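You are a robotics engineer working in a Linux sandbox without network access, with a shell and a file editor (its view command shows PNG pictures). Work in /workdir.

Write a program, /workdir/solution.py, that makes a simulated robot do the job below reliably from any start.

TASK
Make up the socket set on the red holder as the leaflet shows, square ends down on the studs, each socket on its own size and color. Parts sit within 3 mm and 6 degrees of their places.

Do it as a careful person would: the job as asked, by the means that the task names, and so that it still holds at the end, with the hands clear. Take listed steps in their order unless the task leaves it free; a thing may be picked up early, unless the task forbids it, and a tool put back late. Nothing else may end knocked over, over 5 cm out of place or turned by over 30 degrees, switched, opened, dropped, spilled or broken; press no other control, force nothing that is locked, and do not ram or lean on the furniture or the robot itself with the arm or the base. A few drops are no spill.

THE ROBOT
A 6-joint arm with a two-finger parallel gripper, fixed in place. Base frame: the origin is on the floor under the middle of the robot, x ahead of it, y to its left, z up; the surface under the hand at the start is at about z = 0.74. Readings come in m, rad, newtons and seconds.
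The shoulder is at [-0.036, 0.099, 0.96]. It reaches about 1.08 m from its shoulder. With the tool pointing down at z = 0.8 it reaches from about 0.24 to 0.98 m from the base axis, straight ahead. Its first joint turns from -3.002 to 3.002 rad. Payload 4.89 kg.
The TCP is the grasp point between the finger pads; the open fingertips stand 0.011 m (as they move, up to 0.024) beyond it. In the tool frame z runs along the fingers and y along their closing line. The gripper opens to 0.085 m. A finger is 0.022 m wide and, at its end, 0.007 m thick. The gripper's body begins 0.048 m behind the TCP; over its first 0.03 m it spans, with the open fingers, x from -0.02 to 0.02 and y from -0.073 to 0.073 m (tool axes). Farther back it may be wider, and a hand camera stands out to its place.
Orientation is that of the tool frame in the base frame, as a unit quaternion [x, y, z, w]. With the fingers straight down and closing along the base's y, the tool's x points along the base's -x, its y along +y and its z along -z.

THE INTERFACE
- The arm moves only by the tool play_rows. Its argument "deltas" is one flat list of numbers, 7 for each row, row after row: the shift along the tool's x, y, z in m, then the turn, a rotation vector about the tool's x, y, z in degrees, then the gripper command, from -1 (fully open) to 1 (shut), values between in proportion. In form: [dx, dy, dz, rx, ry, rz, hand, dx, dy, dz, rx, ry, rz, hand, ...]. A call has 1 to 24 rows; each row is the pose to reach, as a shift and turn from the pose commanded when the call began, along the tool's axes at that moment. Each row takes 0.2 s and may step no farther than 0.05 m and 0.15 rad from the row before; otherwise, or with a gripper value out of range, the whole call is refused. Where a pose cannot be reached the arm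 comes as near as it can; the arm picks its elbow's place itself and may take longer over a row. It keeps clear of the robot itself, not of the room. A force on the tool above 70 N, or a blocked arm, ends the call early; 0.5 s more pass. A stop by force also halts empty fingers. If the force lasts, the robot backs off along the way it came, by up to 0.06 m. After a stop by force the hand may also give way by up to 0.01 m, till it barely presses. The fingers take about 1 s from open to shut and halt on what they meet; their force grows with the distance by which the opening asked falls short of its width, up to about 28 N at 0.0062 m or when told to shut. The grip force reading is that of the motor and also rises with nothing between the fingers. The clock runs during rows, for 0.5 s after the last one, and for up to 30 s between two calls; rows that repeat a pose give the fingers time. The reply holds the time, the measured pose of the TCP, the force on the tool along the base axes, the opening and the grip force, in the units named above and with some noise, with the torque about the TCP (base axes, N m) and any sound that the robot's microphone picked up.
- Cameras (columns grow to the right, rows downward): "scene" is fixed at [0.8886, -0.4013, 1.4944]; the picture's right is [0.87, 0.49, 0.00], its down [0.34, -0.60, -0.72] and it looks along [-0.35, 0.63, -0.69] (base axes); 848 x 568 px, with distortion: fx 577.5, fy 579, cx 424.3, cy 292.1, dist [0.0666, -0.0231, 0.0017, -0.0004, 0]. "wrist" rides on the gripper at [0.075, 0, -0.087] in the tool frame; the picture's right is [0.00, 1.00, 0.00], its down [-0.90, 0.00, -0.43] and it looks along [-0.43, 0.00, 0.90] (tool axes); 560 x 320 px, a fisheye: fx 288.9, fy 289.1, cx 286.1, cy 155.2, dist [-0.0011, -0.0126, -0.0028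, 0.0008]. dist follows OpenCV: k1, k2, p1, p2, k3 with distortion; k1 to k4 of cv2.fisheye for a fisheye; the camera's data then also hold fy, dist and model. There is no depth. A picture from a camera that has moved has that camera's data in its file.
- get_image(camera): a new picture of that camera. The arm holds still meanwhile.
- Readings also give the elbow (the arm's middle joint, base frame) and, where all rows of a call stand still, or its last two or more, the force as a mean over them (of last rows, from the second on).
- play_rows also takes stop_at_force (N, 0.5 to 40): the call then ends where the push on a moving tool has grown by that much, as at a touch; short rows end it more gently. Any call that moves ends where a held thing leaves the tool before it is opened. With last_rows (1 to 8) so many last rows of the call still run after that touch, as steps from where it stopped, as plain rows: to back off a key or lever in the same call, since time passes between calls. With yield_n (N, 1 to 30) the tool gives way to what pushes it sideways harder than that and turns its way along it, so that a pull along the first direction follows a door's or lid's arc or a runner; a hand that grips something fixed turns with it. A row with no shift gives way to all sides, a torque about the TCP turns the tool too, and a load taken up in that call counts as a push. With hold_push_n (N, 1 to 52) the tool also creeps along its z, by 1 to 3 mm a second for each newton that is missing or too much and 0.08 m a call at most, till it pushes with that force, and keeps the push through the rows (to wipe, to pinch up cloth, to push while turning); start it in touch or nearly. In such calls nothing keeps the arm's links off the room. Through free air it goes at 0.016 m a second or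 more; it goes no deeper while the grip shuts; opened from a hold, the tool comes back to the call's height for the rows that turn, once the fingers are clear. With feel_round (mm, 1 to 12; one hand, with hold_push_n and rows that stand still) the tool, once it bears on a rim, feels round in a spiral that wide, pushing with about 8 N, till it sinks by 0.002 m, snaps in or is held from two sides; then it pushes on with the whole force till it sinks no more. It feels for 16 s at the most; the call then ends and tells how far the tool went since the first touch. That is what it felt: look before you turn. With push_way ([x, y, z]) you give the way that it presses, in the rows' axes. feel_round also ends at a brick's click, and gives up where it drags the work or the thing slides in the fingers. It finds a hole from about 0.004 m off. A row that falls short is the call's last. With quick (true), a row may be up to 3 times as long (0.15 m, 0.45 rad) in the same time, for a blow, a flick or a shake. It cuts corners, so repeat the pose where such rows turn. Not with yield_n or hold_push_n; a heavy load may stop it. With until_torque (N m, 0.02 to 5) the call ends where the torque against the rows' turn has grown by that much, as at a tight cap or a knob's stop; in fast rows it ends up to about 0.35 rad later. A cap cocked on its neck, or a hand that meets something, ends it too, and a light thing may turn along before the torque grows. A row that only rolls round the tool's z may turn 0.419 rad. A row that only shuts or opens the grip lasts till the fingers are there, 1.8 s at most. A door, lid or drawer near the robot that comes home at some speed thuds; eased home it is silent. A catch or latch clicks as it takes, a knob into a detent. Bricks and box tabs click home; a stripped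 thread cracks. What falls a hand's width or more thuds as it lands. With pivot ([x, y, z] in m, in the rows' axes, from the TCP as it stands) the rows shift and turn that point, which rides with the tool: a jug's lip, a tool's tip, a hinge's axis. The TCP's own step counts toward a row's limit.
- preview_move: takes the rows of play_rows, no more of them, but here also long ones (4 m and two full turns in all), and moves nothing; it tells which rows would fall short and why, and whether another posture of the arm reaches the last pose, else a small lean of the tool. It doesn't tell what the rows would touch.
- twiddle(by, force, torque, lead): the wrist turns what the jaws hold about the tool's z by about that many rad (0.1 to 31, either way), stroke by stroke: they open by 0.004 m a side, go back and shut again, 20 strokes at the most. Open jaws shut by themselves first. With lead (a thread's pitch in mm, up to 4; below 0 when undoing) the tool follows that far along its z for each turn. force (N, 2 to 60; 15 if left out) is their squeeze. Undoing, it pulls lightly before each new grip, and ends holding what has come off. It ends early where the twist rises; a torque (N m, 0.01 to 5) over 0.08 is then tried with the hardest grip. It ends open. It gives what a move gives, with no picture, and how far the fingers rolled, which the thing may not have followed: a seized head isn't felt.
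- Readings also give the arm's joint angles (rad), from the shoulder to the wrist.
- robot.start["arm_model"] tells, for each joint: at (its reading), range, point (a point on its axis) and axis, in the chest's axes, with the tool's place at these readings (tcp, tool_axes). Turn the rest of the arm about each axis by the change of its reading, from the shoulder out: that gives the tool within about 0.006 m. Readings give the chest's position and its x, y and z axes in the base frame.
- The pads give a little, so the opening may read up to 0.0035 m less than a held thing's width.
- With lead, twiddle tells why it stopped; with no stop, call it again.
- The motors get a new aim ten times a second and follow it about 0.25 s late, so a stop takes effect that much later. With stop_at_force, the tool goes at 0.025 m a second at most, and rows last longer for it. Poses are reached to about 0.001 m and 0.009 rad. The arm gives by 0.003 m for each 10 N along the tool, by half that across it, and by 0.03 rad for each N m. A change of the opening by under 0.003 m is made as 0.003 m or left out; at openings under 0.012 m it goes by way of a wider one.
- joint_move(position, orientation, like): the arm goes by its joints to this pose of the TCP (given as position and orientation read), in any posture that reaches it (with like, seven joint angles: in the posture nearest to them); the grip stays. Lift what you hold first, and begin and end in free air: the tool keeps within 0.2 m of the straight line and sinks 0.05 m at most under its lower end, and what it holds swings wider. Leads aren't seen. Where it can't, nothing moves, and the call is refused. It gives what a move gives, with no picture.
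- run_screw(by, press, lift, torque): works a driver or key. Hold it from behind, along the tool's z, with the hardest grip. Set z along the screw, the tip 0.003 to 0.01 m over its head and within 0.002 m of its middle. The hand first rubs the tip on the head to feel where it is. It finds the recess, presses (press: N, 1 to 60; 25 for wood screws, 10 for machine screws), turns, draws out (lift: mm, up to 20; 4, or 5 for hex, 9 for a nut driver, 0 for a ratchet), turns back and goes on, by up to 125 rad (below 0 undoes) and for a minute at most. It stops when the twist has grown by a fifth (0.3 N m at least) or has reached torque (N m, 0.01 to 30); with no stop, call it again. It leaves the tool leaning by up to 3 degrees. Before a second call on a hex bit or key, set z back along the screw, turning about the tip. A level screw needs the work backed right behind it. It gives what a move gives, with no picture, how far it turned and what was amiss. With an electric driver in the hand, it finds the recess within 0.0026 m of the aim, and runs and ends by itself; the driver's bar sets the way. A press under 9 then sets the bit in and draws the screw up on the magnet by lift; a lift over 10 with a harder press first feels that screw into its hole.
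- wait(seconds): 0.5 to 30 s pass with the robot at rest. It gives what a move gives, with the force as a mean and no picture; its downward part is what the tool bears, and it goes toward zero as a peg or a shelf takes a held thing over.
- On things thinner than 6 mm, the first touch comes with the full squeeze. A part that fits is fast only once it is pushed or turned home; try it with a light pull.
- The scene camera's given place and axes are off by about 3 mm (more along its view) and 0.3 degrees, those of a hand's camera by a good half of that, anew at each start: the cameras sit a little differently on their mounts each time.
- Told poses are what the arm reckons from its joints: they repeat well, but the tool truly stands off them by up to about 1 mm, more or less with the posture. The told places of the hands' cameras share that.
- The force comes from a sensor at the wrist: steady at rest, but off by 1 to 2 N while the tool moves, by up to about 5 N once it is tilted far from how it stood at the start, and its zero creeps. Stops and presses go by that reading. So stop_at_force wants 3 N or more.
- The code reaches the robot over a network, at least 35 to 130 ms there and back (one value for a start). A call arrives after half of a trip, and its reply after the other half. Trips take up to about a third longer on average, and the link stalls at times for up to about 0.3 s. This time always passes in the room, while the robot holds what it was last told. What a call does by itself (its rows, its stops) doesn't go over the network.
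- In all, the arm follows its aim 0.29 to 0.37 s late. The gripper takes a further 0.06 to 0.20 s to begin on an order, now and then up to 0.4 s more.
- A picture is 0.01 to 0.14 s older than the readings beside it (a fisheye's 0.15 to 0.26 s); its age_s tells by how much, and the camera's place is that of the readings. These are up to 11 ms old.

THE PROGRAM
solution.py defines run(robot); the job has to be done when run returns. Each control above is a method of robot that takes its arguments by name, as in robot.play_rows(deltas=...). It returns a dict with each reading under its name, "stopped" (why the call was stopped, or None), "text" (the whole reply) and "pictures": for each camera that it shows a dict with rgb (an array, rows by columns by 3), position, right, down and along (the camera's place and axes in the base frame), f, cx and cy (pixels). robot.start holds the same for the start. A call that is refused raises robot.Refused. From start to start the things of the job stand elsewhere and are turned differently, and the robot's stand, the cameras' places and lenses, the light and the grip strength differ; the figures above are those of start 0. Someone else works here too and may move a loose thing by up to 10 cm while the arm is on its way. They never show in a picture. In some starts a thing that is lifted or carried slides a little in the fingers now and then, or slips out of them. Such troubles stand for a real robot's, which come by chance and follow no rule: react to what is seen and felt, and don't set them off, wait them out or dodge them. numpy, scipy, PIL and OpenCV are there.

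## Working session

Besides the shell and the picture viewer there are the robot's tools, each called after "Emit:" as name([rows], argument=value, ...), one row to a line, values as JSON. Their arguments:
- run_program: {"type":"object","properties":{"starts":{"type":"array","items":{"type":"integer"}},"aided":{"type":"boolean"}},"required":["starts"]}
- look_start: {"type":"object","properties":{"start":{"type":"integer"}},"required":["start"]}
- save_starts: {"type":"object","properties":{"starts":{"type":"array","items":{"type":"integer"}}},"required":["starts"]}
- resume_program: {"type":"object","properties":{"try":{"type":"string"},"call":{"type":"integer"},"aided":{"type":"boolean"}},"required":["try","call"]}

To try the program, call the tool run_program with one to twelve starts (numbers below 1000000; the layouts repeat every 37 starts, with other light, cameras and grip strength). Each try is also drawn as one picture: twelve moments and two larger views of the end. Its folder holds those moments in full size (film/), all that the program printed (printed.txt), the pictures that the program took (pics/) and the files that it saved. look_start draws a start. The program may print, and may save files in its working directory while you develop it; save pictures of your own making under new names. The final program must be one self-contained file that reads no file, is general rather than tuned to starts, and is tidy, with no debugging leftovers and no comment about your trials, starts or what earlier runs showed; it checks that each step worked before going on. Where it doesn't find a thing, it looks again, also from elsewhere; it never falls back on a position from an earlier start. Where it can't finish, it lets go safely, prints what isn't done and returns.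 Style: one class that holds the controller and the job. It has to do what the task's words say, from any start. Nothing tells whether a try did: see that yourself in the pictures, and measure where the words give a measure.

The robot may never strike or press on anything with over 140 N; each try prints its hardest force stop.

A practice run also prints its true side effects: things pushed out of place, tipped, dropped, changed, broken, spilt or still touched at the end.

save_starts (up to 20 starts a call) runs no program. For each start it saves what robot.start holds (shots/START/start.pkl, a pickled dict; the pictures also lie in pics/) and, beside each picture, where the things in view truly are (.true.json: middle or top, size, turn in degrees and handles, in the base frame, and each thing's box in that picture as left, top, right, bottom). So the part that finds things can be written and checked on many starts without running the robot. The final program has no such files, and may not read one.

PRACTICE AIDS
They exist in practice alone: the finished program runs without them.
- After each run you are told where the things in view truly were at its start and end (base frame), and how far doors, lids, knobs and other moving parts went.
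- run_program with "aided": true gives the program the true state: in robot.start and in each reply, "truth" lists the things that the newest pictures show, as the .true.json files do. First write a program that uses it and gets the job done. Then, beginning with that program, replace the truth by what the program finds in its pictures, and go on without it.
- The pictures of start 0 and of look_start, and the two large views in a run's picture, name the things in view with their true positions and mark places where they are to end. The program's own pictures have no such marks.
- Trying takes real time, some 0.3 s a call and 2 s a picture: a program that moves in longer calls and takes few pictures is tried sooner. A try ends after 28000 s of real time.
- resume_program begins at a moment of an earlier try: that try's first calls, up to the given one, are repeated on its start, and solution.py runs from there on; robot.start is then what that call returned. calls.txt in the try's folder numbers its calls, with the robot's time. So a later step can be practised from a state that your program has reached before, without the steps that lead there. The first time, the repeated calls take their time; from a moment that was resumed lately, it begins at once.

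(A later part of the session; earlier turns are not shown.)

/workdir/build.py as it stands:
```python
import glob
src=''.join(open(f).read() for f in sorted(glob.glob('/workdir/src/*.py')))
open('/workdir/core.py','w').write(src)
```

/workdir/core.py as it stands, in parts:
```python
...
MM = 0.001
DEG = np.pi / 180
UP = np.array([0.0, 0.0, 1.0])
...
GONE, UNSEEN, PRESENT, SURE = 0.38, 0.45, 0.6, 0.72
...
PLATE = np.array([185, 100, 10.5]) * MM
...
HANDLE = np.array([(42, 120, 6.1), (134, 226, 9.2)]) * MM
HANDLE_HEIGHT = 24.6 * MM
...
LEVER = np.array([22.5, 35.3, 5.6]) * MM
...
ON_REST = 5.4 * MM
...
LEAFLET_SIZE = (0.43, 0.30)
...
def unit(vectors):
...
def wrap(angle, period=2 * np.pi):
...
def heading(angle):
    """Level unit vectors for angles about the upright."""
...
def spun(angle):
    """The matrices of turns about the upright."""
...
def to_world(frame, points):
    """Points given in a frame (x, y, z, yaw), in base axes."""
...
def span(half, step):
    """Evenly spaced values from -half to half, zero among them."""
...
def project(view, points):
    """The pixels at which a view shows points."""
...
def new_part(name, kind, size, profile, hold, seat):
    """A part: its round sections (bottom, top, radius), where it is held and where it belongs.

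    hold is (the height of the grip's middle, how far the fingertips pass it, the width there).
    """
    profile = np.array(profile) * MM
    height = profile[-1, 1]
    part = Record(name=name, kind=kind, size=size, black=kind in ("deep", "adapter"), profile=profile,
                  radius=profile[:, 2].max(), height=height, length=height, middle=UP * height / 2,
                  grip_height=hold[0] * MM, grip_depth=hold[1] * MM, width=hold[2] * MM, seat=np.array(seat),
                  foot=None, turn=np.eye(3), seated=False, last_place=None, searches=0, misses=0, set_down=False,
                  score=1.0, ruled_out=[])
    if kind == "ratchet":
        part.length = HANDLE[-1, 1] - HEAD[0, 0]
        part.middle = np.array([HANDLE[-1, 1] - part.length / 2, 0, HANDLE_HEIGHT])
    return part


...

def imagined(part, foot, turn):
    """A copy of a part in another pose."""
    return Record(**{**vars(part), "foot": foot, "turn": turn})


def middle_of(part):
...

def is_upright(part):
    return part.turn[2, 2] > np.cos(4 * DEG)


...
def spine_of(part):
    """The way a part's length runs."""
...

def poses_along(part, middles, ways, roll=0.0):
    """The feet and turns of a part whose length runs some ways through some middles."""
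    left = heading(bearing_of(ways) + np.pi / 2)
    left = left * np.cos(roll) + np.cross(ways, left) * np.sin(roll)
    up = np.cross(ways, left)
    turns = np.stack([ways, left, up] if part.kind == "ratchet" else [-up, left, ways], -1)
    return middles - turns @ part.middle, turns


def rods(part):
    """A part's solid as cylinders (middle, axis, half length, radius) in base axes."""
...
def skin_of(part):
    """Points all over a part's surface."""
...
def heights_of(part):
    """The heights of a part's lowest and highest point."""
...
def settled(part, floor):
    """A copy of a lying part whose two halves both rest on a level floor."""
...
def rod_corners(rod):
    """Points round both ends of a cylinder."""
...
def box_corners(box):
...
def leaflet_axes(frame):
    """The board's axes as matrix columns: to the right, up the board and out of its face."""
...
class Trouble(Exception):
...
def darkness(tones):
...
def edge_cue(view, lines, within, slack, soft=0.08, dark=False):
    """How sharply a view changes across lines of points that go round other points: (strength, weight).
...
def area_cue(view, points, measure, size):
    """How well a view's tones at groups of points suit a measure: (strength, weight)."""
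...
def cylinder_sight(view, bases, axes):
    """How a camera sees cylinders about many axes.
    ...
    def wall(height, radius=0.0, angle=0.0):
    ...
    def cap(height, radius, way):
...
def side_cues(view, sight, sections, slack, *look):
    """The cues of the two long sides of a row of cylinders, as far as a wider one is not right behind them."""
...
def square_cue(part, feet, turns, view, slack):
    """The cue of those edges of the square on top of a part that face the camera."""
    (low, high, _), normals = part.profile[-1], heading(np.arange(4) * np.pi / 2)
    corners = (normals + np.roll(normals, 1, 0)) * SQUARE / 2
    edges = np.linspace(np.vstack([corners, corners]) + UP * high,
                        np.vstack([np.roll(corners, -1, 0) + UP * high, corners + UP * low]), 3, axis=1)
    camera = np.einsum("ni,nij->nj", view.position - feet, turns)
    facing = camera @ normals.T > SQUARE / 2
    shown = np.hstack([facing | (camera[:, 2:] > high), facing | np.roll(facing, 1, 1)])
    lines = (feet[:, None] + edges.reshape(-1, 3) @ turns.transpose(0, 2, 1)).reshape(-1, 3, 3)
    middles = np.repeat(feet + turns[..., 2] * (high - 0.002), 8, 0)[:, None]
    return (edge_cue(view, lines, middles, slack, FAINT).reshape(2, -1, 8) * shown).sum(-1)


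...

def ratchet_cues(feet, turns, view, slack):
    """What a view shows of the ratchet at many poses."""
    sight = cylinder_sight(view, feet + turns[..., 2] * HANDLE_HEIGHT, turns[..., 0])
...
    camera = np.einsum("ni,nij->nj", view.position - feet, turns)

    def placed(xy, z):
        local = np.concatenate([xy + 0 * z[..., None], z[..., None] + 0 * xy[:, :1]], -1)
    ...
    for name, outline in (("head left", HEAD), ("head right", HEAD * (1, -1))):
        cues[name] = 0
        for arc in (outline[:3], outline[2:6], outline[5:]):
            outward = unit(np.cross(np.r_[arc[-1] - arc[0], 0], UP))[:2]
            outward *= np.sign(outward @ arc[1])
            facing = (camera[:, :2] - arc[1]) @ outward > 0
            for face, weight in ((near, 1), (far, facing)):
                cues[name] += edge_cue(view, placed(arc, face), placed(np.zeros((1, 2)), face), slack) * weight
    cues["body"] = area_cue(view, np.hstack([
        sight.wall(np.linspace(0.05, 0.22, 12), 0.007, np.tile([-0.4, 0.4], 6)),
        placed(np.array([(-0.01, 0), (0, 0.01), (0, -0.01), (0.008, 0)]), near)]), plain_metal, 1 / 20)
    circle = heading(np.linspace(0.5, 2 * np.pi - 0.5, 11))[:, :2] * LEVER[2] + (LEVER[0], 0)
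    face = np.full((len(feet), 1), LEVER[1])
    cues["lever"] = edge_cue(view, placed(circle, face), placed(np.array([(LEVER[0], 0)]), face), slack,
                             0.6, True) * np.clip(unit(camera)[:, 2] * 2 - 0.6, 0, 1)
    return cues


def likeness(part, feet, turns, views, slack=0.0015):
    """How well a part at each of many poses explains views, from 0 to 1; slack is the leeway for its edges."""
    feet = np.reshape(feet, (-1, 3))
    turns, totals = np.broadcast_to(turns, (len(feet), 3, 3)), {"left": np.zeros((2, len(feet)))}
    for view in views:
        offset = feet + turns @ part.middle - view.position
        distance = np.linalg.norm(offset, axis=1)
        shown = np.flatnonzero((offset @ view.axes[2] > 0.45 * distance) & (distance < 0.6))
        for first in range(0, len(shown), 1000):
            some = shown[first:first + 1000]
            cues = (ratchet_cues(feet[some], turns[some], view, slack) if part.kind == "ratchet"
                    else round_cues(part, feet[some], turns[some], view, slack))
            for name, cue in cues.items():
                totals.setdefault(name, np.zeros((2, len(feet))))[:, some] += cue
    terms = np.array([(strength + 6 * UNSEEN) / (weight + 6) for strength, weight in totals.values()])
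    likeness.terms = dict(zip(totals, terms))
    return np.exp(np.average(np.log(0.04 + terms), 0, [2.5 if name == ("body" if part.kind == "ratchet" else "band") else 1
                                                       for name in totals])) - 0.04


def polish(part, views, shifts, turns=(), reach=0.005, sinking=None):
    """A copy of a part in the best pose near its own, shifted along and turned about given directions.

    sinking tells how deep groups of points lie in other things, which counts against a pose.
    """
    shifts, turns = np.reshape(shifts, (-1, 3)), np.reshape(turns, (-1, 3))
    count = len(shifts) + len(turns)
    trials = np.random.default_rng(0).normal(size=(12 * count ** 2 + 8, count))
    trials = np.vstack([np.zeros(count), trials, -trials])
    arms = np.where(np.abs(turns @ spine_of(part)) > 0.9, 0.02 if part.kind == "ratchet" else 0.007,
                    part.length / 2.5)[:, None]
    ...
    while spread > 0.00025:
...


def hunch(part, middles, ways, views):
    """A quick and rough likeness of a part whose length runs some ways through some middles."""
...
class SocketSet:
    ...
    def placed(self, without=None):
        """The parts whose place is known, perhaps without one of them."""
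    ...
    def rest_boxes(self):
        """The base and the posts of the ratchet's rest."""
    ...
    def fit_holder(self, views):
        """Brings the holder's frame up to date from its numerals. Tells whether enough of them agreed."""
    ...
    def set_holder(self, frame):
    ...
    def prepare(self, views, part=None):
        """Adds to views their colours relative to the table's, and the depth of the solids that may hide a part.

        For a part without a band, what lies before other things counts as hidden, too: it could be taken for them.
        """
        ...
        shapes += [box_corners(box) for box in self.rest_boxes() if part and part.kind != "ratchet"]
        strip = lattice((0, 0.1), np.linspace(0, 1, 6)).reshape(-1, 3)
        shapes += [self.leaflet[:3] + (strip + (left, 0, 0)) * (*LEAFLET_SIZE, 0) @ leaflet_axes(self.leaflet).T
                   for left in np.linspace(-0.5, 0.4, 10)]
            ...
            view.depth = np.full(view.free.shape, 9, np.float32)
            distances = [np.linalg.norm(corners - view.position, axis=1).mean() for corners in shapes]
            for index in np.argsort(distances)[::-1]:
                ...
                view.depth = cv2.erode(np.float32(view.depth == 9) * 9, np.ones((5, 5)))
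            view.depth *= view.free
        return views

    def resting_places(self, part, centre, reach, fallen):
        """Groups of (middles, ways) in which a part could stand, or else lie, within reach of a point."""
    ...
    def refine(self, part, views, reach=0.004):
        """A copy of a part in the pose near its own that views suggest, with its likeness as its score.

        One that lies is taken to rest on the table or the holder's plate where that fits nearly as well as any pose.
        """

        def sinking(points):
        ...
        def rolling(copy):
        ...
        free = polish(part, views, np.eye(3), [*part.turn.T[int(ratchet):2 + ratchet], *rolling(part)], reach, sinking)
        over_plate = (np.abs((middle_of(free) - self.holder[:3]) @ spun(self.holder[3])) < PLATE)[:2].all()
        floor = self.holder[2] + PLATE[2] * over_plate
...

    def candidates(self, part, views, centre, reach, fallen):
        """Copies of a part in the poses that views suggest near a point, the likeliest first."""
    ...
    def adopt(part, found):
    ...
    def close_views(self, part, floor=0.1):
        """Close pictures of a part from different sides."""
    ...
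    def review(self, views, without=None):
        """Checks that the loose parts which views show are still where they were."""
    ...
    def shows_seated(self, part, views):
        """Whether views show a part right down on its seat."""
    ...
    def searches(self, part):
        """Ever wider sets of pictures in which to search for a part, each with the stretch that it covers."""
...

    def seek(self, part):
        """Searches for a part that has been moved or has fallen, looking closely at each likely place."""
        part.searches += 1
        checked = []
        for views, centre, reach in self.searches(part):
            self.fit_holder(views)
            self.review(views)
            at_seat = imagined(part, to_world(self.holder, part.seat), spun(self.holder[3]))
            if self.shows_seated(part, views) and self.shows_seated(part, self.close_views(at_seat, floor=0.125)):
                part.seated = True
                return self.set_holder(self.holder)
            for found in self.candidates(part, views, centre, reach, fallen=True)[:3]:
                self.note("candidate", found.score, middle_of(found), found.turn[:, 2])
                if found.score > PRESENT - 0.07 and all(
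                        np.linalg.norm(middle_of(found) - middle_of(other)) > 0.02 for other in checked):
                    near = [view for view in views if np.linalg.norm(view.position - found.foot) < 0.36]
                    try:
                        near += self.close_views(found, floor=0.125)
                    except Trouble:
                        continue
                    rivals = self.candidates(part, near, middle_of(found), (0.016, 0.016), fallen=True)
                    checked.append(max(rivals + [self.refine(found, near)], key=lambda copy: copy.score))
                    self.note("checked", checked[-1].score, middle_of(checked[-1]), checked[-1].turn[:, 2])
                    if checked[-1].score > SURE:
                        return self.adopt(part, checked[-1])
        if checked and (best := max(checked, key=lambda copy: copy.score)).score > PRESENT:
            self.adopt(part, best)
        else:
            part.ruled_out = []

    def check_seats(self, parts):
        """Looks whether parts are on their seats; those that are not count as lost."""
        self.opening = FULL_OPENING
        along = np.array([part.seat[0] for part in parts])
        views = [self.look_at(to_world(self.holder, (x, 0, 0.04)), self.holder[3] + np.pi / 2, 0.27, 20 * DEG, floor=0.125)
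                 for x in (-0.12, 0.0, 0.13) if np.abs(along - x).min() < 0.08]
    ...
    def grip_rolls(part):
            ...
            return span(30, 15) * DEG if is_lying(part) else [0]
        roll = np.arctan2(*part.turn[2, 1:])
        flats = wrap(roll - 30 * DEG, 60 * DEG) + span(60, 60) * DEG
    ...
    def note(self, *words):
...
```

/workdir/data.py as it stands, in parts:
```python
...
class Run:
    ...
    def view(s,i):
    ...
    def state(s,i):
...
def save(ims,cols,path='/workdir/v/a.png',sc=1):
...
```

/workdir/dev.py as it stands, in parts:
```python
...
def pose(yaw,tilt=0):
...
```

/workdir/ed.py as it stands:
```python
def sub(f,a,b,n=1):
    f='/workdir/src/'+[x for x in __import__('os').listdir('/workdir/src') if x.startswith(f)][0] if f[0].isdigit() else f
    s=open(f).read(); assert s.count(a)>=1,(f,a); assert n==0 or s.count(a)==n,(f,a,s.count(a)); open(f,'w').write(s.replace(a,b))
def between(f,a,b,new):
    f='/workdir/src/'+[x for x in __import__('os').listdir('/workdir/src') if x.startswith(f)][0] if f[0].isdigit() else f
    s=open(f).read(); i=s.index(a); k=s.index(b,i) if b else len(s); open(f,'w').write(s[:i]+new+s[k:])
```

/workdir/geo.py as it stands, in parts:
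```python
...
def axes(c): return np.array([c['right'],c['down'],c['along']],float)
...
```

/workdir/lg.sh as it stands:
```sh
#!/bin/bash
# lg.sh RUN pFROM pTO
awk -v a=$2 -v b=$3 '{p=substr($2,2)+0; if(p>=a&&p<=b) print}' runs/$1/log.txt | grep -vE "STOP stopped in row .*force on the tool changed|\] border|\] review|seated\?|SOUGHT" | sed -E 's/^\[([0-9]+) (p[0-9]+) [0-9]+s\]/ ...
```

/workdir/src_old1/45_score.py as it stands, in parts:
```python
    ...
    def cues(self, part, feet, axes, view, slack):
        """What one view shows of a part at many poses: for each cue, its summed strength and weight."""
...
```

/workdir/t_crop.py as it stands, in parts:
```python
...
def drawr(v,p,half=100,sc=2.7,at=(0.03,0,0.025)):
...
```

Emit:
resume_program(try="runs/015_start5", call=354, aided=true)

```text
start 5: the program ran to its end; ended at 3822 s after 962 calls; force stops 0; side effects: none; picture: runs/019_start5/film.png
truly, at the start (base frame, m): socket holder middle [0.676, 0.379, 0.759], turned -44.0 degrees; red banded socket middle [0.459, 0.387, 0.759], turned 132.0 degrees; red banded deep socket middle [1.029, 0.266, 0.779], turned -155.0 degrees; orange banded socket middle [0.81, 0.018, 0.759], turned -152.0 degrees; orange banded deep socket middle [0.638, 0.108, 0.779], turned -59.0 degrees; yellow banded socket middle [0.555, 0.587, 0.759], turned -111.0 degrees; yellow banded deep socket middle [0.859, 0.238, 0.779], turned -84.0 degrees; green banded socket middle [0.318, 0.432, 0.759], turned 168.0 degrees; green banded deep socket middle [0.398, 0.67, 0.779], turned -23.0 degrees; blue banded socket middle [1.031, 0.079, 0.759], turned 137.0 degrees; blue banded deep socket middle [0.345, 0.617, 0.779], turned 111.0 degrees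; purple banded socket middle [0.783, -0.028, 0.759], turned 108.0 degrees; purple banded deep socket middle [0.484, 0.601, 0.779], turned 60.0 degrees; white banded socket middle [0.927, 0.11, 0.759], turned -143.0 degrees; white banded deep socket middle [0.397, 0.4, 0.779], turned 130.0 degrees; square drive adapter middle [0.383, 0.528, 0.759], turned 160.0 degrees
truly, at the end (base frame, m): socket holder middle [0.676, 0.379, 0.759], turned -44.0 degrees; red banded socket middle [0.561, 0.48, 0.771], turned 138.0 degrees; red banded deep socket middle [0.612, 0.531, 0.791], turned -132.0 degrees; orange banded socket middle [0.588, 0.454, 0.771], turned -132.0 degrees; orange banded deep socket middle [0.639, 0.505, 0.791], turned -42.0 degrees; yellow banded socket middle [0.616, 0.426, 0.771], turned -42.0 degrees; yellow banded deep socket middle [0.667, 0.478, 0.791], turned -132.0 degrees; green banded socket middle [0.646, 0.398, 0.771], turned -132.0 degrees; green banded deep socket middle [0.696, 0.449, 0.791], turned -42.0 degrees; blue banded socket middle [0.677, 0.367, 0.771], turned 138.0 degrees; blue banded deep socket middle [0.727, 0.419, 0.791], turned 48.0 degrees; purple banded socket middle [0.71, 0.335, 0.771], turned 138.0 degrees; purple banded deep socket middle [0.76, 0.387, 0.791], turned 48.0 degrees; white banded socket middle [0.746, 0.3, 0.771], turned -134.0 degrees; white banded deep socket middle [0.796, 0.352, 0.791], turned 138.0 degrees; square drive adapter middle [0.783, 0.263, 0.771], turned 136.0 degrees
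not seated ['ratchet']
calls 962 pics 342 sim 3822 real 2261
[11 p2 957s] TROUBLE the adapter slipped out of the fingers
[37 p10 1034s] TROUBLE the adapter slipped out of the fingers
[158 p55 1396s] TROUBLE the adapter is no longer where it was
[182 p63 1460s] TROUBLE the extension slipped out of the fingers
[232 p75 1604s] TROUBLE the extension slipped out of the fingers
[269 p85 1716s] TROUBLE the extension slipped out of the fingers
[337 p100 1901s] TROUBLE the adapter slipped out of the fingers
[402 p126 2056s] TROUBLE the ratchet slipped out of the f
```

```bash
cd /workdir; python t_log.py 019; ./lg.sh 019_start5 2 60 125 | grep -vE "press|held true" | head -40
```

```text
019_start5
   adapter:  |p0 DROP S(p2) c0.80 ->z32,az1.0[T0] |p8 DROP S(p10) c0.70 ->z22,az-0.0[T0] |p49 put |p51 put |p53 !gone S(p55) c0.84 ->z11,az-0.0[T90] |p96 put |p98 DROP S(p100) c0.69 ->z31,az1.0[T0]
   extension:  |p61 DROP S(p63) c0.79 ->z10,az-0.1 |p69 put |p71 put |p73 DROP S(p75) c0.74 ->z10,az-0.1 |p81 put |p83 DROP S(p85) c0.74 ->z10,az-0.1 |p91 put |p93 OK
   ratchet:  |p123 DROP S(p126) c0.71 c0.59 ->z15,az0.1 |p169 put |p172 DROP S(p175) c0.74 ->z16,az-0.6 |p182 put |p185 !shut15.7 |p188 !gone S(p191) c0.66 ->z31,az-0.5 |p231 put |p234 !shut16.0 S(p237) c0.62 c0.60 ->z31,az-0.3 |p280 !shut20.8 S(p283) c0.55 ->none S(p323) c0.73 ->z29,az-1.0 |p330 put |p333 put |p336 put
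4 p2 inspect 0.7893 [0.43 -0.456 0.]
4 p2 true-mine [1.9 -1.8 0.] tilt 0 yaw -20
4 p2 pick [0.381 0.53 0.772] [-235. 0. 0.] w 0.023 room 0.0107 gap 0.005
7 p2 grip adapter 0.0227
9 p2 TEST DROP adapter
11 p2 TROUBLE the adapter slipped out of the fingers
13 p2 SEEK adapter [0.581 0.397 0.829]
21 p6 candidate 0.7715 [0.498 0.454 0.772] [0. 0. 1.]
26 p8 checked 0.7979 [0.498 0.453 0.772] [0. 0. 1.]
26 p8 -- adapter
31 p10 inspect 0.7936 [0.372 -0.355 -2.172]
31 p10 true-mine [1.1 -1. -1.1] tilt 0 yaw -36
31 p10 pick [0.499 0.453 0.783] [-100. 0. 0.] w 0.023 room 0.009403 gap 0.005
34 p10 grip adapter 0.0227
35 p10 TEST DROP adapter
37 p10 TROUBLE the adapter slipped out of the fingers
39 p10 SEEK adapter [0.758 0.277 0.831]
48 p14 candidate 0.6591 [0.67 0.343 0.762] [-0.676 0.737 -0.]
52 p16 checked 0.697 [0.676 0.343 0.762] [0.701 0.713 -0.]
52 p16 candidate 0.6544 [0.675 0.341 0.762] [0.806 0.592 -0.011]
52 p16 candidate 0.65 [0.681 0.335 0.778] [-0.906 0.162 -0.392]
82 p28 candidate 0.6799 [0.671 0.341 0.772] [0. 0. 1.]
82 p28 candidate 0.6588 [0.671 0.341 0.763] [-0.208 -0.799 -0.564]
82 p28 candidate 0.652 [0.671 0.345 0.768] [0. 0. -1.]
127 p49 candidate 0.7457 [0.67 0.339 0.77] [0. 0. 1.]
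127 p49 candidate 0.6933 [0.677 0.344 0.762] [0.882 0.471 -0.]
127 p49 candidate 0.6679 [0.672 0.335 0.764] [0.558 -0.83 -0.003]
127 p49 -- adapter
132 p51 inspect 0.7014 [0.832 0.159 0.02]
132 p51 true-mine [-4.8 -7.7 7.] tilt 0 yaw 40
132 p51 pick [0.666 0.335 0.782] [46. 6. -0.] w 0.023 room 0.001412 gap 0.005327
135 p51 grip adapter 0.0227
136 p51 PUT [0.749 0.061 0.772] [76. 6. 0.]
141 p51 -- adapter
145 p53 inspect 0.6188 [-1.54 0.42 -1.006]
145 p53 true-mine [0. -10.1 7.4] tilt 0 yaw 39
145 p53 pick [0.753 0.084 0.768] [74. -48. 0.] w 0.023 room 0.005837 gap 0.005
148 p53 grip adapter 0.0227
149 p53 PUT [0.748 0.059 0.768] [74. 43. 0.]
154 p53 -- adapter
```

```bash
cd /workdir; ./lg.sh 019_start5 126 345 135 | grep -vE "press|held true|candidate|-- rat" | head -60; python t_over.py 019_start5:16:169,171,182,184,185,187,188,190
```

```text
396 p126 inspect 0.7634 [-0.784 -0.861 0.]
396 p126 pick [0.518 0.267 0.786] [-43. 0. 0.] w 0.016 room 0.005828 gap 0.005
399 p126 grip ratchet 0.016
400 p126 TEST DROP ratchet
402 p126 TROUBLE the ratchet slipped out of the fingers
404 p126 SEEK ratchet [0.613 0.329 0.809]
419 p133 checked 0.7121 [0.574 0.291 0.755] [0.712 0.699 0.072]
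456 p148 checked 0.5945 [0.572 0.289 0.756] [-0.579 -0.645 -0.499]
507 p172 inspect 0.6878 [-1.443 -0.397 -0.012]
507 p172 pick [0.558 0.305 0.772] [-226. 0. -3.] w 0.0141 room 0.008968 gap 0.005
510 p172 grip ratchet 0.0141
511 p172 PUT [0.513 0.262 0.783] [-222. -3. -30.]
523 p175 inspect 0.7971 [1.381 0.391 -0.039]
523 p175 pick [0.526 0.273 0.783] [-42. -0. -29.] w 0.0141 room 0.002092 gap 0.005
526 p175 grip ratchet 0.0141
527 p175 TEST DROP ratchet
529 p175 TROUBLE the ratchet slipped out of the fingers
531 p175 SEEK ratchet [0.616 0.332 0.811]
546 p182 checked 0.7414 [0.59 0.304 0.756] [-0.551 -0.562 -0.617]
552 p185 inspect 0.7246 [-1.037 1.834 -0.465]
552 p185 pick [0.566 0.311 0.769] [-224. 1. -42.] w 0.0141 room 0.001181 gap 0.0025
555 p185 grip ratchet 0.0144
556 p185 PUT [0.523 0.274 0.784] [-222. -3. 30.]
568 p188 inspect 0.7387 [1.514 1.076 1.288]
568 p188 pick [0.524 0.272 0.785] [-42. -0. -17.] w 0.0141 room 0.006483 gap 0.005
571 p188 grip ratchet 0.0157
573 p188 TROUBLE the fingers shut to 15.7 mm on the ratchet
581 p191 inspect 0.5701 [-1.774 -1.399 0.405]
581 p191 TROUBLE the ratchet is no longer where it was
583 p191 SEEK ratchet [0.537 0.254 0.771]
597 p198 checked 0.661 [0.538 0.251 0.771] [-0.594 -0.641 -0.485]
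677 p234 inspect 0.6829 [-0.682 0.556 -0.849]
677 p234 pick [0.515 0.258 0.784] [-43. -0. 35.] w 0.0141 room 0.00467 gap 0.0025
680 p234 grip ratchet 0.0141
681 p234 PUT [0.524 0.274 0.785] [-42. 1. -30.]
692 p237 inspect 0.6693 [-1.825 0.333 0.029]
692 p237 pick [0.517 0.269 0.788] [-41. 6. -9.] w 0.0141 room 0.005533 gap 0.005
695 p237 grip ratchet 0.016
697 p237 TROUBLE the fingers shut to 16.0 mm on the ratchet
699 p237 SEEK ratchet [0.537 0.254 0.771]
715 p244 checked 0.6242 [0.549 0.237 0.771] [0.598 0.743 -0.301]
722 p247 checked 0.5968 [0.515 0.27 0.771] [0.197 0.217 0.956]
803 p283 inspect 0.6376 [1.407 -2.013 -0.379]
803 p283 pick [0.563 0.217 0.783] [-40. -0. 28.] w 0.0141 room 0.002054 gap 0.005
806 p283 grip ratchet 0.0208
808 p283 TROUBLE the fingers shut to 20.8 mm on the ratchet
810 p283 SEEK ratchet [0.537 0.254 0.771]
824 p290 checked 0.5478 [0.515 0.268 0.772] [-0.208 -0.256 0.944]
894 p323 SEEK ratchet [0.537 0.254 0.771]
908 p330 checked 0.7306 [0.532 0.253 0.769] [-0.019 -0.019 -1.]
914 p333 inspect 0.727 [-0.229 -0.478 0.16]
914 p333 pick [0.511 0.262 0.782] [-41. -0. 27.] w 0.0141 room 0.002024 gap 0.005
917 p333 grip ratchet 0.0141
918 p333 PUT [0.524 0.273 0.782] [-42. 0. -30.]
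929 p336 inspect 0.7146 [-0.841 0.005 -0.656]
929 p336 pick [0.512 0.259 0.786] [-222. -0. -28.] w 0.0141 room 0.006202 gap 0.0025
932 p336 grip ratchet 0.0144
933 p336 PUT [0.525 0.274 0.786] [-222. 0. 30.]
945 p339 inspect 0.761 [0.12 -1.087 0.174]
945 p339 pick [0.523 0.271 0.783] [-42. -0. -29.] w 0.0141 room 0.002233 gap 0.005
```

View /workdir/v/a.png

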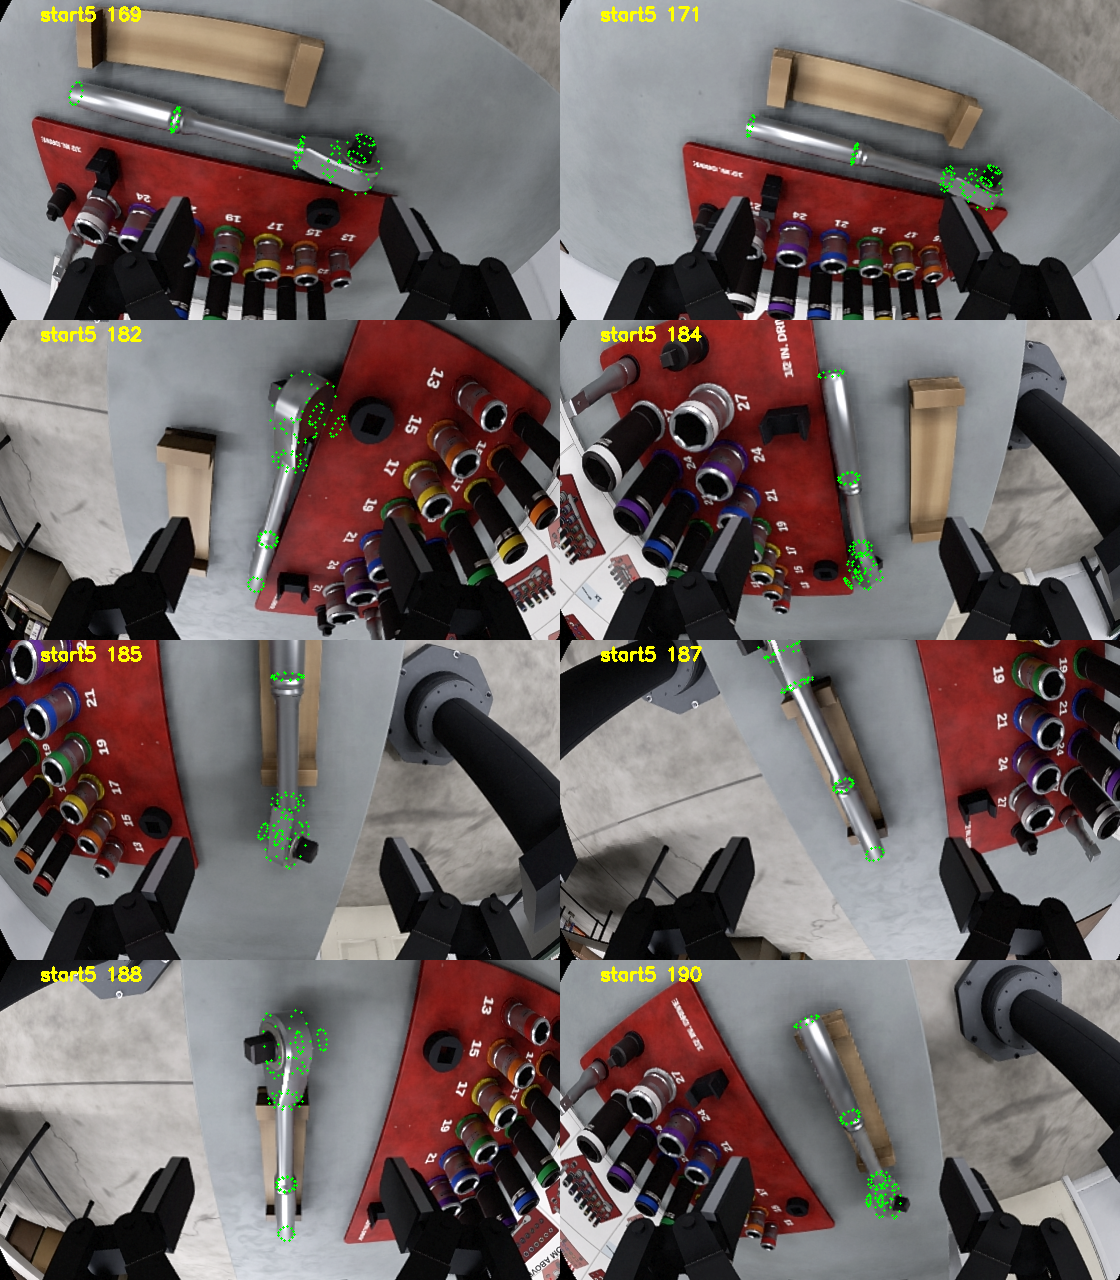

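```bash
cd /workdir; cat > e6.py <<'E'
from ed import *
between('15','    cues["lever"] = edge_cue','def likeness(','''    drive, upper = cylinder_sight(view, feet, turns[..., 2]), unit(camera)[:, 2]
    lever = edge_cue(view, placed(circle, face), placed(np.array([(LEVER[0], 0)]), face), slack, 0.6, True)
    square = area_cue(view, drive.wall(np.repeat([0.003, 0.007], 3), 0.004, np.tile([-1.5, 0, 1.5], 2)),
                      lambda tones: darkness(tones / 1.8), 1 / 30)
    square += edge_cue(view, drive.cap(0, 0.007, -1), drive.wall(0.01), slack, 0.25, True)
    cues["black"] = lever * np.clip(2 * upper - 0.6, 0, 1) + square * np.clip(1.5 - 3.3 * upper, 0, 1)
    return cues


''')
between('15','    return np.exp(np.average(np.log(0.04','def polish(','''    telling = ("body", "black") if part.kind == "ratchet" else ("band",)
    return np.exp(np.average(np.log(0.04 + terms), 0, [2.5 if name in telling else 1 for name in totals])) - 0.04


''')
sub('10','def poses_along(','''def roll_of(ratchet):
    return np.arctan2(*ratchet.turn[2, 1:])


def poses_along(''')
sub('70','roll = np.arctan2(*part.turn[2, 1:])','roll = roll_of(part)')
between('45','        over_plate = (np.abs(','    def candidates(','''        middle, spine = middle_of(free), spine_of(free)
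        floor = self.holder[2] + PLATE[2] * (np.abs((middle - self.holder[:3]) @ spun(self.holder[3])) < PLATE)[:2].all()
        if ratchet and abs(middle[2] - self.holder[2] - ON_REST - HANDLE_HEIGHT) < 0.004 and floor == self.holder[2]:
            rested = polish(imagined(part, *poses_along(
                part, np.r_[middle[:2], floor + ON_REST + HANDLE_HEIGHT], unit(spine * (1, 1, 0)),
                roll_of(free) - wrap(roll_of(free), 60 * DEG))), views, np.eye(3)[:2], UP, reach)
        elif abs(spine[2]) < 0.45 and heights_of(free)[0] < floor + 0.008:
            rested = settled(free, floor)
            rested = polish(rested, views, np.eye(3)[:2], [UP, *rolling(rested)], reach)
        else:
            return free
        return rested if sinking(skin_of(rested)) < 0.003 and rested.score > free.score - 0.07 else free

''')
sub('45',"One that lies is taken to rest on the table or the holder's plate where that fits nearly as well as any pose.","One that lies is taken to have settled on the table, the plate or the rest where that fits nearly as well.")
between('45','        For a part without a band','        strip = lattice','''        A part without a band could be taken for things that look like it, so what lies before those counts as hidden.
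        """
        shapes = [(rod_corners(rod), other.black) for other in self.placed(part) for rod in rods(other)]
        shapes += [(box_corners(box), False) for box in self.rest_boxes() if part and part.kind != "ratchet"]
''')
between('45','        shapes += [self.leaflet[:3]','        for view in views:','''        shapes += [(self.leaflet[:3] + (strip + (left, 0, 0)) * (*LEAFLET_SIZE, 0) @ leaflet_axes(self.leaflet).T, True)
                   for left in np.linspace(-0.5, 0.4, 10)]
''')
between('45','            distances = [np.linalg','            view.depth *= view.free','''            distances = [np.linalg.norm(corners - view.position, axis=1).mean() for corners, _ in shapes]
            for index in np.argsort(distances)[::-1]:
                corners, dark = shapes[index]
                if (unit(corners - view.position) @ view.axes[2]).min() > 0.2:
                    hull = cv2.convexHull(np.round(project(view, corners)).astype(np.int32))
                    alike = part and part.size is None and (dark or not part.black)
                    cv2.fillConvexPoly(view.depth, hull, 0 if alike else distances[index])
                    if alike:
                        cv2.polylines(view.depth, [hull], True, 0, 5)
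''')
between('50','    def seek(','    def check_seats','''    def seek(self, part):
        """Searches for a part that has been moved or has fallen, looking closely at each likely place."""
        part.searches += 1
        pictures, checked = [], []
        for views, centre, reach in self.searches(part):
            pictures += views
            self.fit_holder(views)
            self.review(views)
            at_seat = imagined(part, to_world(self.holder, part.seat), spun(self.holder[3]))
            if self.shows_seated(part, views) and self.shows_seated(part, self.close_views(at_seat, floor=0.125)):
                part.seated = True
                return self.set_holder(self.holder)
            found = self.candidates(part, views, centre, reach, fallen=True)[:4]
            for index, copy in enumerate(found):
                self.note("candidate", copy.score, middle_of(copy), copy.turn[:, 2])
                if copy.score < PRESENT - 0.07 or any(is_near(copy, other) for other in found[:index]):
                    continue
                earlier = [other for other in checked if is_near(copy, other)]
                try:
                    pictures += [] if earlier else self.close_views(copy, floor=0.125)
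                except Trouble:
                    continue
                near = [view for view in pictures if np.linalg.norm(view.position - middle_of(copy)) < 0.33]
                rivals = self.candidates(part, near, middle_of(copy), (0.016, 0.016), fallen=True)
                best = max(rivals + [self.refine(copy, near)], key=lambda rival: rival.score)
                self.note("checked", best.score, middle_of(best), best.turn[:, 2])
                if best.score > SURE:
                    return self.adopt(part, best)
                checked = [other for other in checked if not is_near(copy, other)] + [best]
        if checked and (best := max(checked, key=lambda copy: copy.score)).score > PRESENT:
            self.adopt(part, best)
        else:
            part.ruled_out = []

''')
sub('10','def is_upright(','''def is_near(part, other):
    return np.linalg.norm(middle_of(part) - middle_of(other)) < 0.02


def is_upright(''')
E
python e6.py; python build.py; cat > t_rr.py <<'E'
from t_crop import *
import time
ims=[]
for a in sys.argv[1:]:
  run,idx=a.split(':'); r=Run(run)
  for i in map(int,idx.split(',')):
    j=r.state(i); p=j.parts[16]; vs=[r.view(i+k) for k in range(3 if run>'018' else 2)]; t=time.time()
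    c=j.candidates(p,vs,middle_of(p),(0.016,0.016),True); f=c[0]; likeness(f,f.foot,f.turn,vs)
    print(i,[(round(float(x.score),2),round(roll_of(x)/DEG)) for x in c],'z',round(middle_of(f)[2]/MM-740,1),'pitch',round(f.turn[2,0]/DEG,1),'black',likeness.terms['black'].round(2),round(time.time()-t))
    ims.append(drawr(vs[0],f,half=75,sc=1.8,at=(0.015,0,0.02)))
save(ims,4)
E
python t_rr.py 019_start5:123,169,172,182,185,188,231,234,280,330,333,336
```

```text
123 [(0.77, 0), (0.77, 0), (0.54, -89), (0.53, -10), (0.47, -23)] z 30.0 pitch 0.0 black [0.81] 9
169 [(0.57, -4), (0.57, -2), (0.56, -17), (0.54, -22), (0.51, 26)] z 17.7 pitch -3.9 black [0.36] 10
172 [(0.78, -60), (0.57, -28), (0.56, 63), (0.51, -14), (0.5, 22)] z 30.0 pitch 0.0 black [0.66] 8
182 [(0.68, -59), (0.66, -93), (0.6, -18), (0.6, 175), (0.57, 104)] z 15.6 pitch -2.7 black [0.5] 11
185 [(0.82, -120), (0.55, 63), (0.5, 22), (0.49, -1), (0.48, -5)] z 30.0 pitch 0.0 black [0.94] 10
188 [(0.77, -120), (0.67, -90), (0.5, 9), (0.48, 19), (0.47, 17)] z 30.0 pitch 0.0 black [0.9] 11
231 [(0.82, -120), (0.53, -22), (0.52, 32), (0.47, 0), (0.46, 0)] z 30.0 pitch 0.0 black [0.92] 10
234 [(0.67, -49), (0.63, -50), (0.62, -114), (0.53, -42), (0.47, -10)] z 30.3 pitch 3.2 black [0.66] 7
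280 [(0.58, 76), (0.52, 15), (0.5, 7), (0.45, 15), (0.43, 5)] z 28.5 pitch 2.6 black [0.58] 9
330 [(0.65, -120), (0.62, 60), (0.54, -15), (0.52, -18), (0.49, -7)] z 30.0 pitch 0.0 black [0.85] 10
333 [(0.62, 180), (0.52, -31), (0.51, -14), (0.47, -1), (0.44, -9)] z 30.0 pitch 0.0 black [0.59] 8
336 [(0.8, 60), (0.64, -61), (0.5, 21), (0.49, 2), (0.48, -5)] z 30.0 pitch 0.0 black [0.84] 8
```

View /workdir/v/a.png

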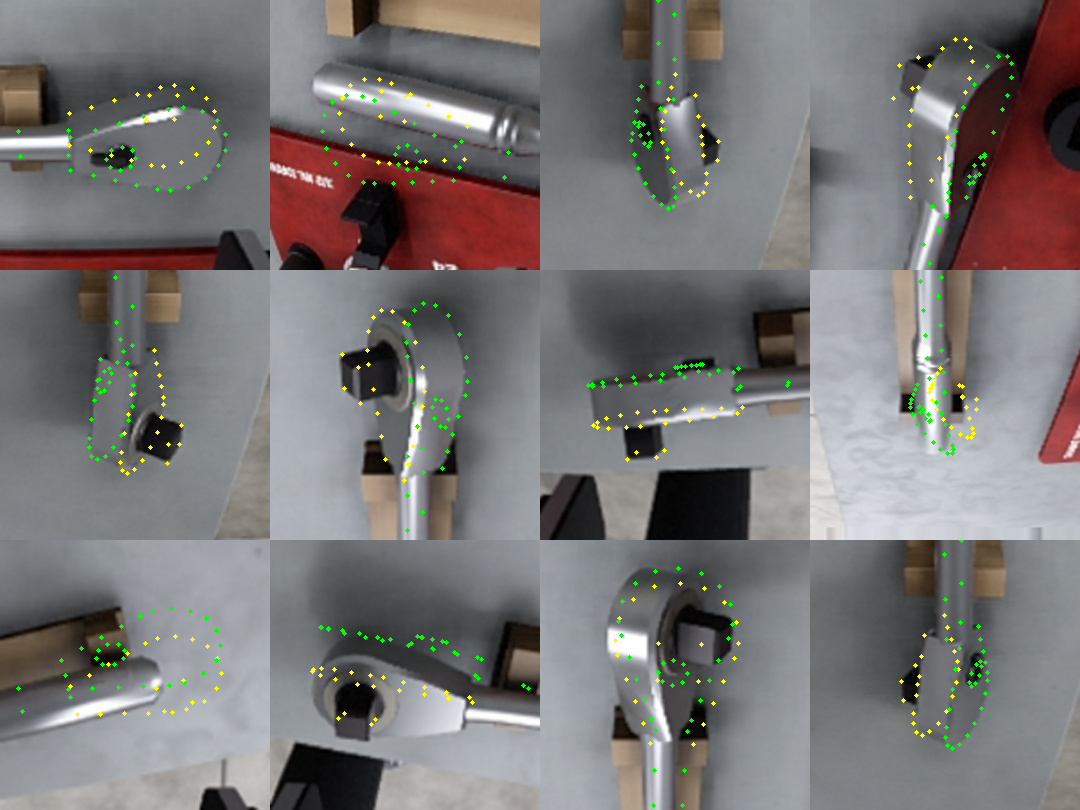

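```bash
cd /workdir; cat > e7.py <<'E'
from ed import *
between('15','def ratchet_cues(','    camera = np.einsum("ni,nij->nj", view.position - feet, turns)\n\n    def placed','''def ratchet_cues(part, feet, turns, view, slack):
    """What a view shows of the ratchet, or of its handle alone, at many poses."""
    sight = cylinder_sight(view, feet + turns[..., 2] * HANDLE_HEIGHT, turns[..., 0])
    cues = side_cues(view, sight, HANDLE, slack)
    cues["end"] = edge_cue(view, sight.cap(*HANDLE[-1, 1:], 1), sight.wall(HANDLE[-1, 1] - 0.02), slack)
    cues["body"] = area_cue(view, sight.wall(np.linspace(-0.01, 0.22, 16), 0.007, np.tile([-0.4, 0.4], 8)),
                            plain_metal, 1 / 20)
    if not part.whole:
        return cues
''')
between('15','    cues["body"] = area_cue(view, np.hstack([','    circle = heading(','')
between('15','            cues = (ratchet_cues(','            for name, cue in','''            cues = (ratchet_cues if part.kind == "ratchet" else round_cues)(part, feet[some], turns[some], view, slack)
''')
sub('10','score=1.0, ruled_out=[])','score=1.0, ruled_out=[], whole=True)')
sub('10','''def imagined(part, foot, turn):
    """A copy of a part in another pose."""
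    return Record(**{**vars(part), "foot": foot, "turn": turn})''','''def imagined(part, foot, turn, **changes):
    """A copy of a part in another pose."""
    return Record(**{**vars(part), "foot": foot, "turn": turn, **changes})''')
between('45','    def candidates(','','''    def rolled(self, part, middle, way, views, fallen):
        """Copies of a part along a line at the likeliest rolls about it. A fallen ratchet's handle is fitted first."""
        rolls, slides = np.arange(0, 90 if part.kind == "extension" else 1, 15) * DEG, [0]
        if part.kind == "ratchet" and fallen:
            handle = imagined(part, *poses_along(part, middle, way), whole=False)
            handle = polish(handle, views, np.eye(3), handle.turn.T[1:], 0.007)
            middle, way, rolls, slides = middle_of(handle), spine_of(handle), span(180, 10)[1:] * DEG, span(0.012, 0.003)
        poses = [poses_along(part, middle + way * slide, way, roll) for roll in rolls for slide in slides]
        scores = likeness(part, *zip(*poses), views, 0.0025)
        best = poses[scores.argmax()]
        other = poses[(scores * [np.trace(turn.T @ best[1]) < 2.6 for _, turn in poses]).argmax()]
        return [imagined(part, *pose) for pose in (best, other)[:1 + (len(slides) > 1)]]

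    def candidates(self, part, views, centre, reach, fallen):
        """Copies of a part in the poses that views suggest near a point, the likeliest first."""
        found, rough = [], imagined(part, None, None, whole=not fallen)
        self.prepare(views, part)
        for middles, ways in self.resting_places(part, centre, reach, fallen):
            if not len(middles):
                continue
            lying = abs(ways[0, 2]) < 0.99
            best = np.argsort(-hunch(part, middles, ways, views))[:16000 if lying and fallen else 4000]
            middles, ways = middles[best], ways[best]
            scores = likeness(rough, *poses_along(part, middles, ways), views, 0.004 if lying else 0.003)
            for _ in range(5 if lying else 2):
                index = scores.argmax()
                found += [self.refine(copy, views, 0.006 if lying and part.kind != "ratchet" else 0.004)
                          for copy in self.rolled(part, middles[index], ways[index], views, fallen)]
                scores[(np.linalg.norm(middles - middles[index], axis=1) < 0.012) & (ways @ ways[index] > 0.8)] = 0
        return sorted((copy for copy in found if all(np.linalg.norm(middle_of(copy) - place) > 0.02
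                                                     for place in part.ruled_out)), key=lambda copy: -copy.score)
''')
E
python e7.py; python build.py; sed -i 's/for x in c\]/for x in c[:4]]/' t_rr.py; python t_rr.py 019_start5:123,169,172,182,185,188,231,234,280,330,333,336
```

```text
123 [(0.76, 0), (0.76, 0), (0.76, 0), (0.76, 0)] z 30.0 pitch 0.0 black [0.81] 21
169 [(0.78, -87), (0.71, -75), (0.62, 44), (0.59, -48)] z 15.3 pitch -2.9 black [0.84] 24
172 [(0.77, -60), (0.77, -60), (0.66, -75), (0.66, -51)] z 30.0 pitch 0.0 black [0.66] 18
182 [(0.69, -60), (0.69, -50), (0.68, 133), (0.68, 133)] z 15.5 pitch -2.4 black [0.49] 22
185 [(0.83, -120), (0.83, -120), (0.83, -120), (0.83, -120)] z 30.0 pitch 0.0 black [0.94] 19
188 [(0.79, -120), (0.79, -120), (0.79, -120), (0.79, -120)] z 30.0 pitch 0.0 black [0.9] 17
231 [(0.83, -120), (0.83, -120), (0.83, -120), (0.83, -120)] z 30.0 pitch 0.0 black [0.92] 17
234 [(0.8, 180), (0.7, -51), (0.69, -48), (0.65, 60)] z 30.0 pitch 0.0 black [0.78] 15
280 [(0.73, 180), (0.72, -180), (0.62, -72), (0.59, -33)] z 30.0 pitch 0.0 black [0.77] 14
330 [(0.78, 180), (0.78, 180), (0.66, -120), (0.62, 60)] z 30.0 pitch 0.0 black [0.79] 17
333 [(0.75, 120), (0.75, 120), (0.65, 54), (0.62, 180)] z 30.0 pitch 0.0 black [0.73] 20
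336 [(0.81, 60), (0.81, 60), (0.81, 60), (0.81, 60)] z 30.0 pitch 0.0 black [0.84] 16
```

View /workdir/v/a.png

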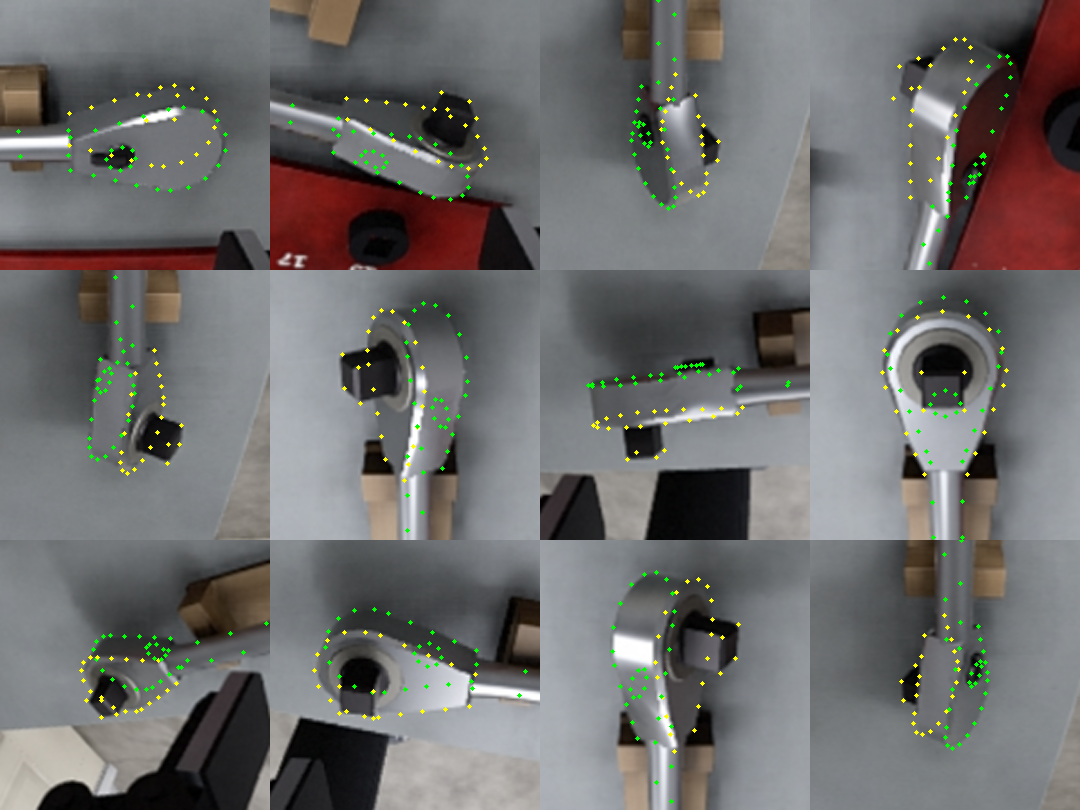

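```bash
cd /workdir; tail -22 runs/019_start5/log.txt | cut -c1-150
```

```text
[938 p336 3768s] -- ratchet
[945 p339 3786s] inspect 0.761 [0.12 -1.087 0.174]
[945 p339 3786s] pick [0.523 0.271 0.783] [-42. -0. -29.] w 0.0141 room 0.002233 gap 0.005
[948 p339 3796s] grip ratchet 0.0141
[949 p339 3798s] PUT [0.523 0.273 0.782] [-42. 1. -30.]
[951 p339 3800s] STOP stopped in row 12: the force on the tool changed by as much as was asked; the commanded pose now lies on the row's line, as far 
[960 p342 3818s] seated? red deep socket 1 0.8564 0.8564
[960 p342 3818s] seated? orange deep socket 0 0.8381 0.8381
[960 p342 3818s] seated? yellow deep socket 0 0.8405 0.8405
[960 p342 3818s] seated? green deep socket 0 0.8325 0.8325
[960 p342 3818s] seated? blue deep socket 0 0.8001 0.8001
[960 p342 3818s] seated? purple deep socket 0 0.8297 0.8297
[960 p342 3818s] seated? white deep socket 0 0.8391 0.8391
[960 p342 3818s] seated? white short socket 0 0.7882 0.7882
[960 p342 3818s] seated? purple short socket 0 0.7984 0.7984
[960 p342 3818s] seated? blue short socket 0 0.8169 0.8169
[960 p342 3818s] seated? green short socket 0 0.8131 0.8131
[960 p342 3818s] seated? yellow short socket 0 0.817 0.817
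[960 p342 3818s] seated? orange short socket 0 0.8229 0.8229
[960 p342 3818s] seated? red short socket 0 0.8327 0.8327
[960 p342 3818s] seated? adapter 1 0.7539 0.7539
[960 p342 3818s] seated? extension 0 0.8281 0.8281
```

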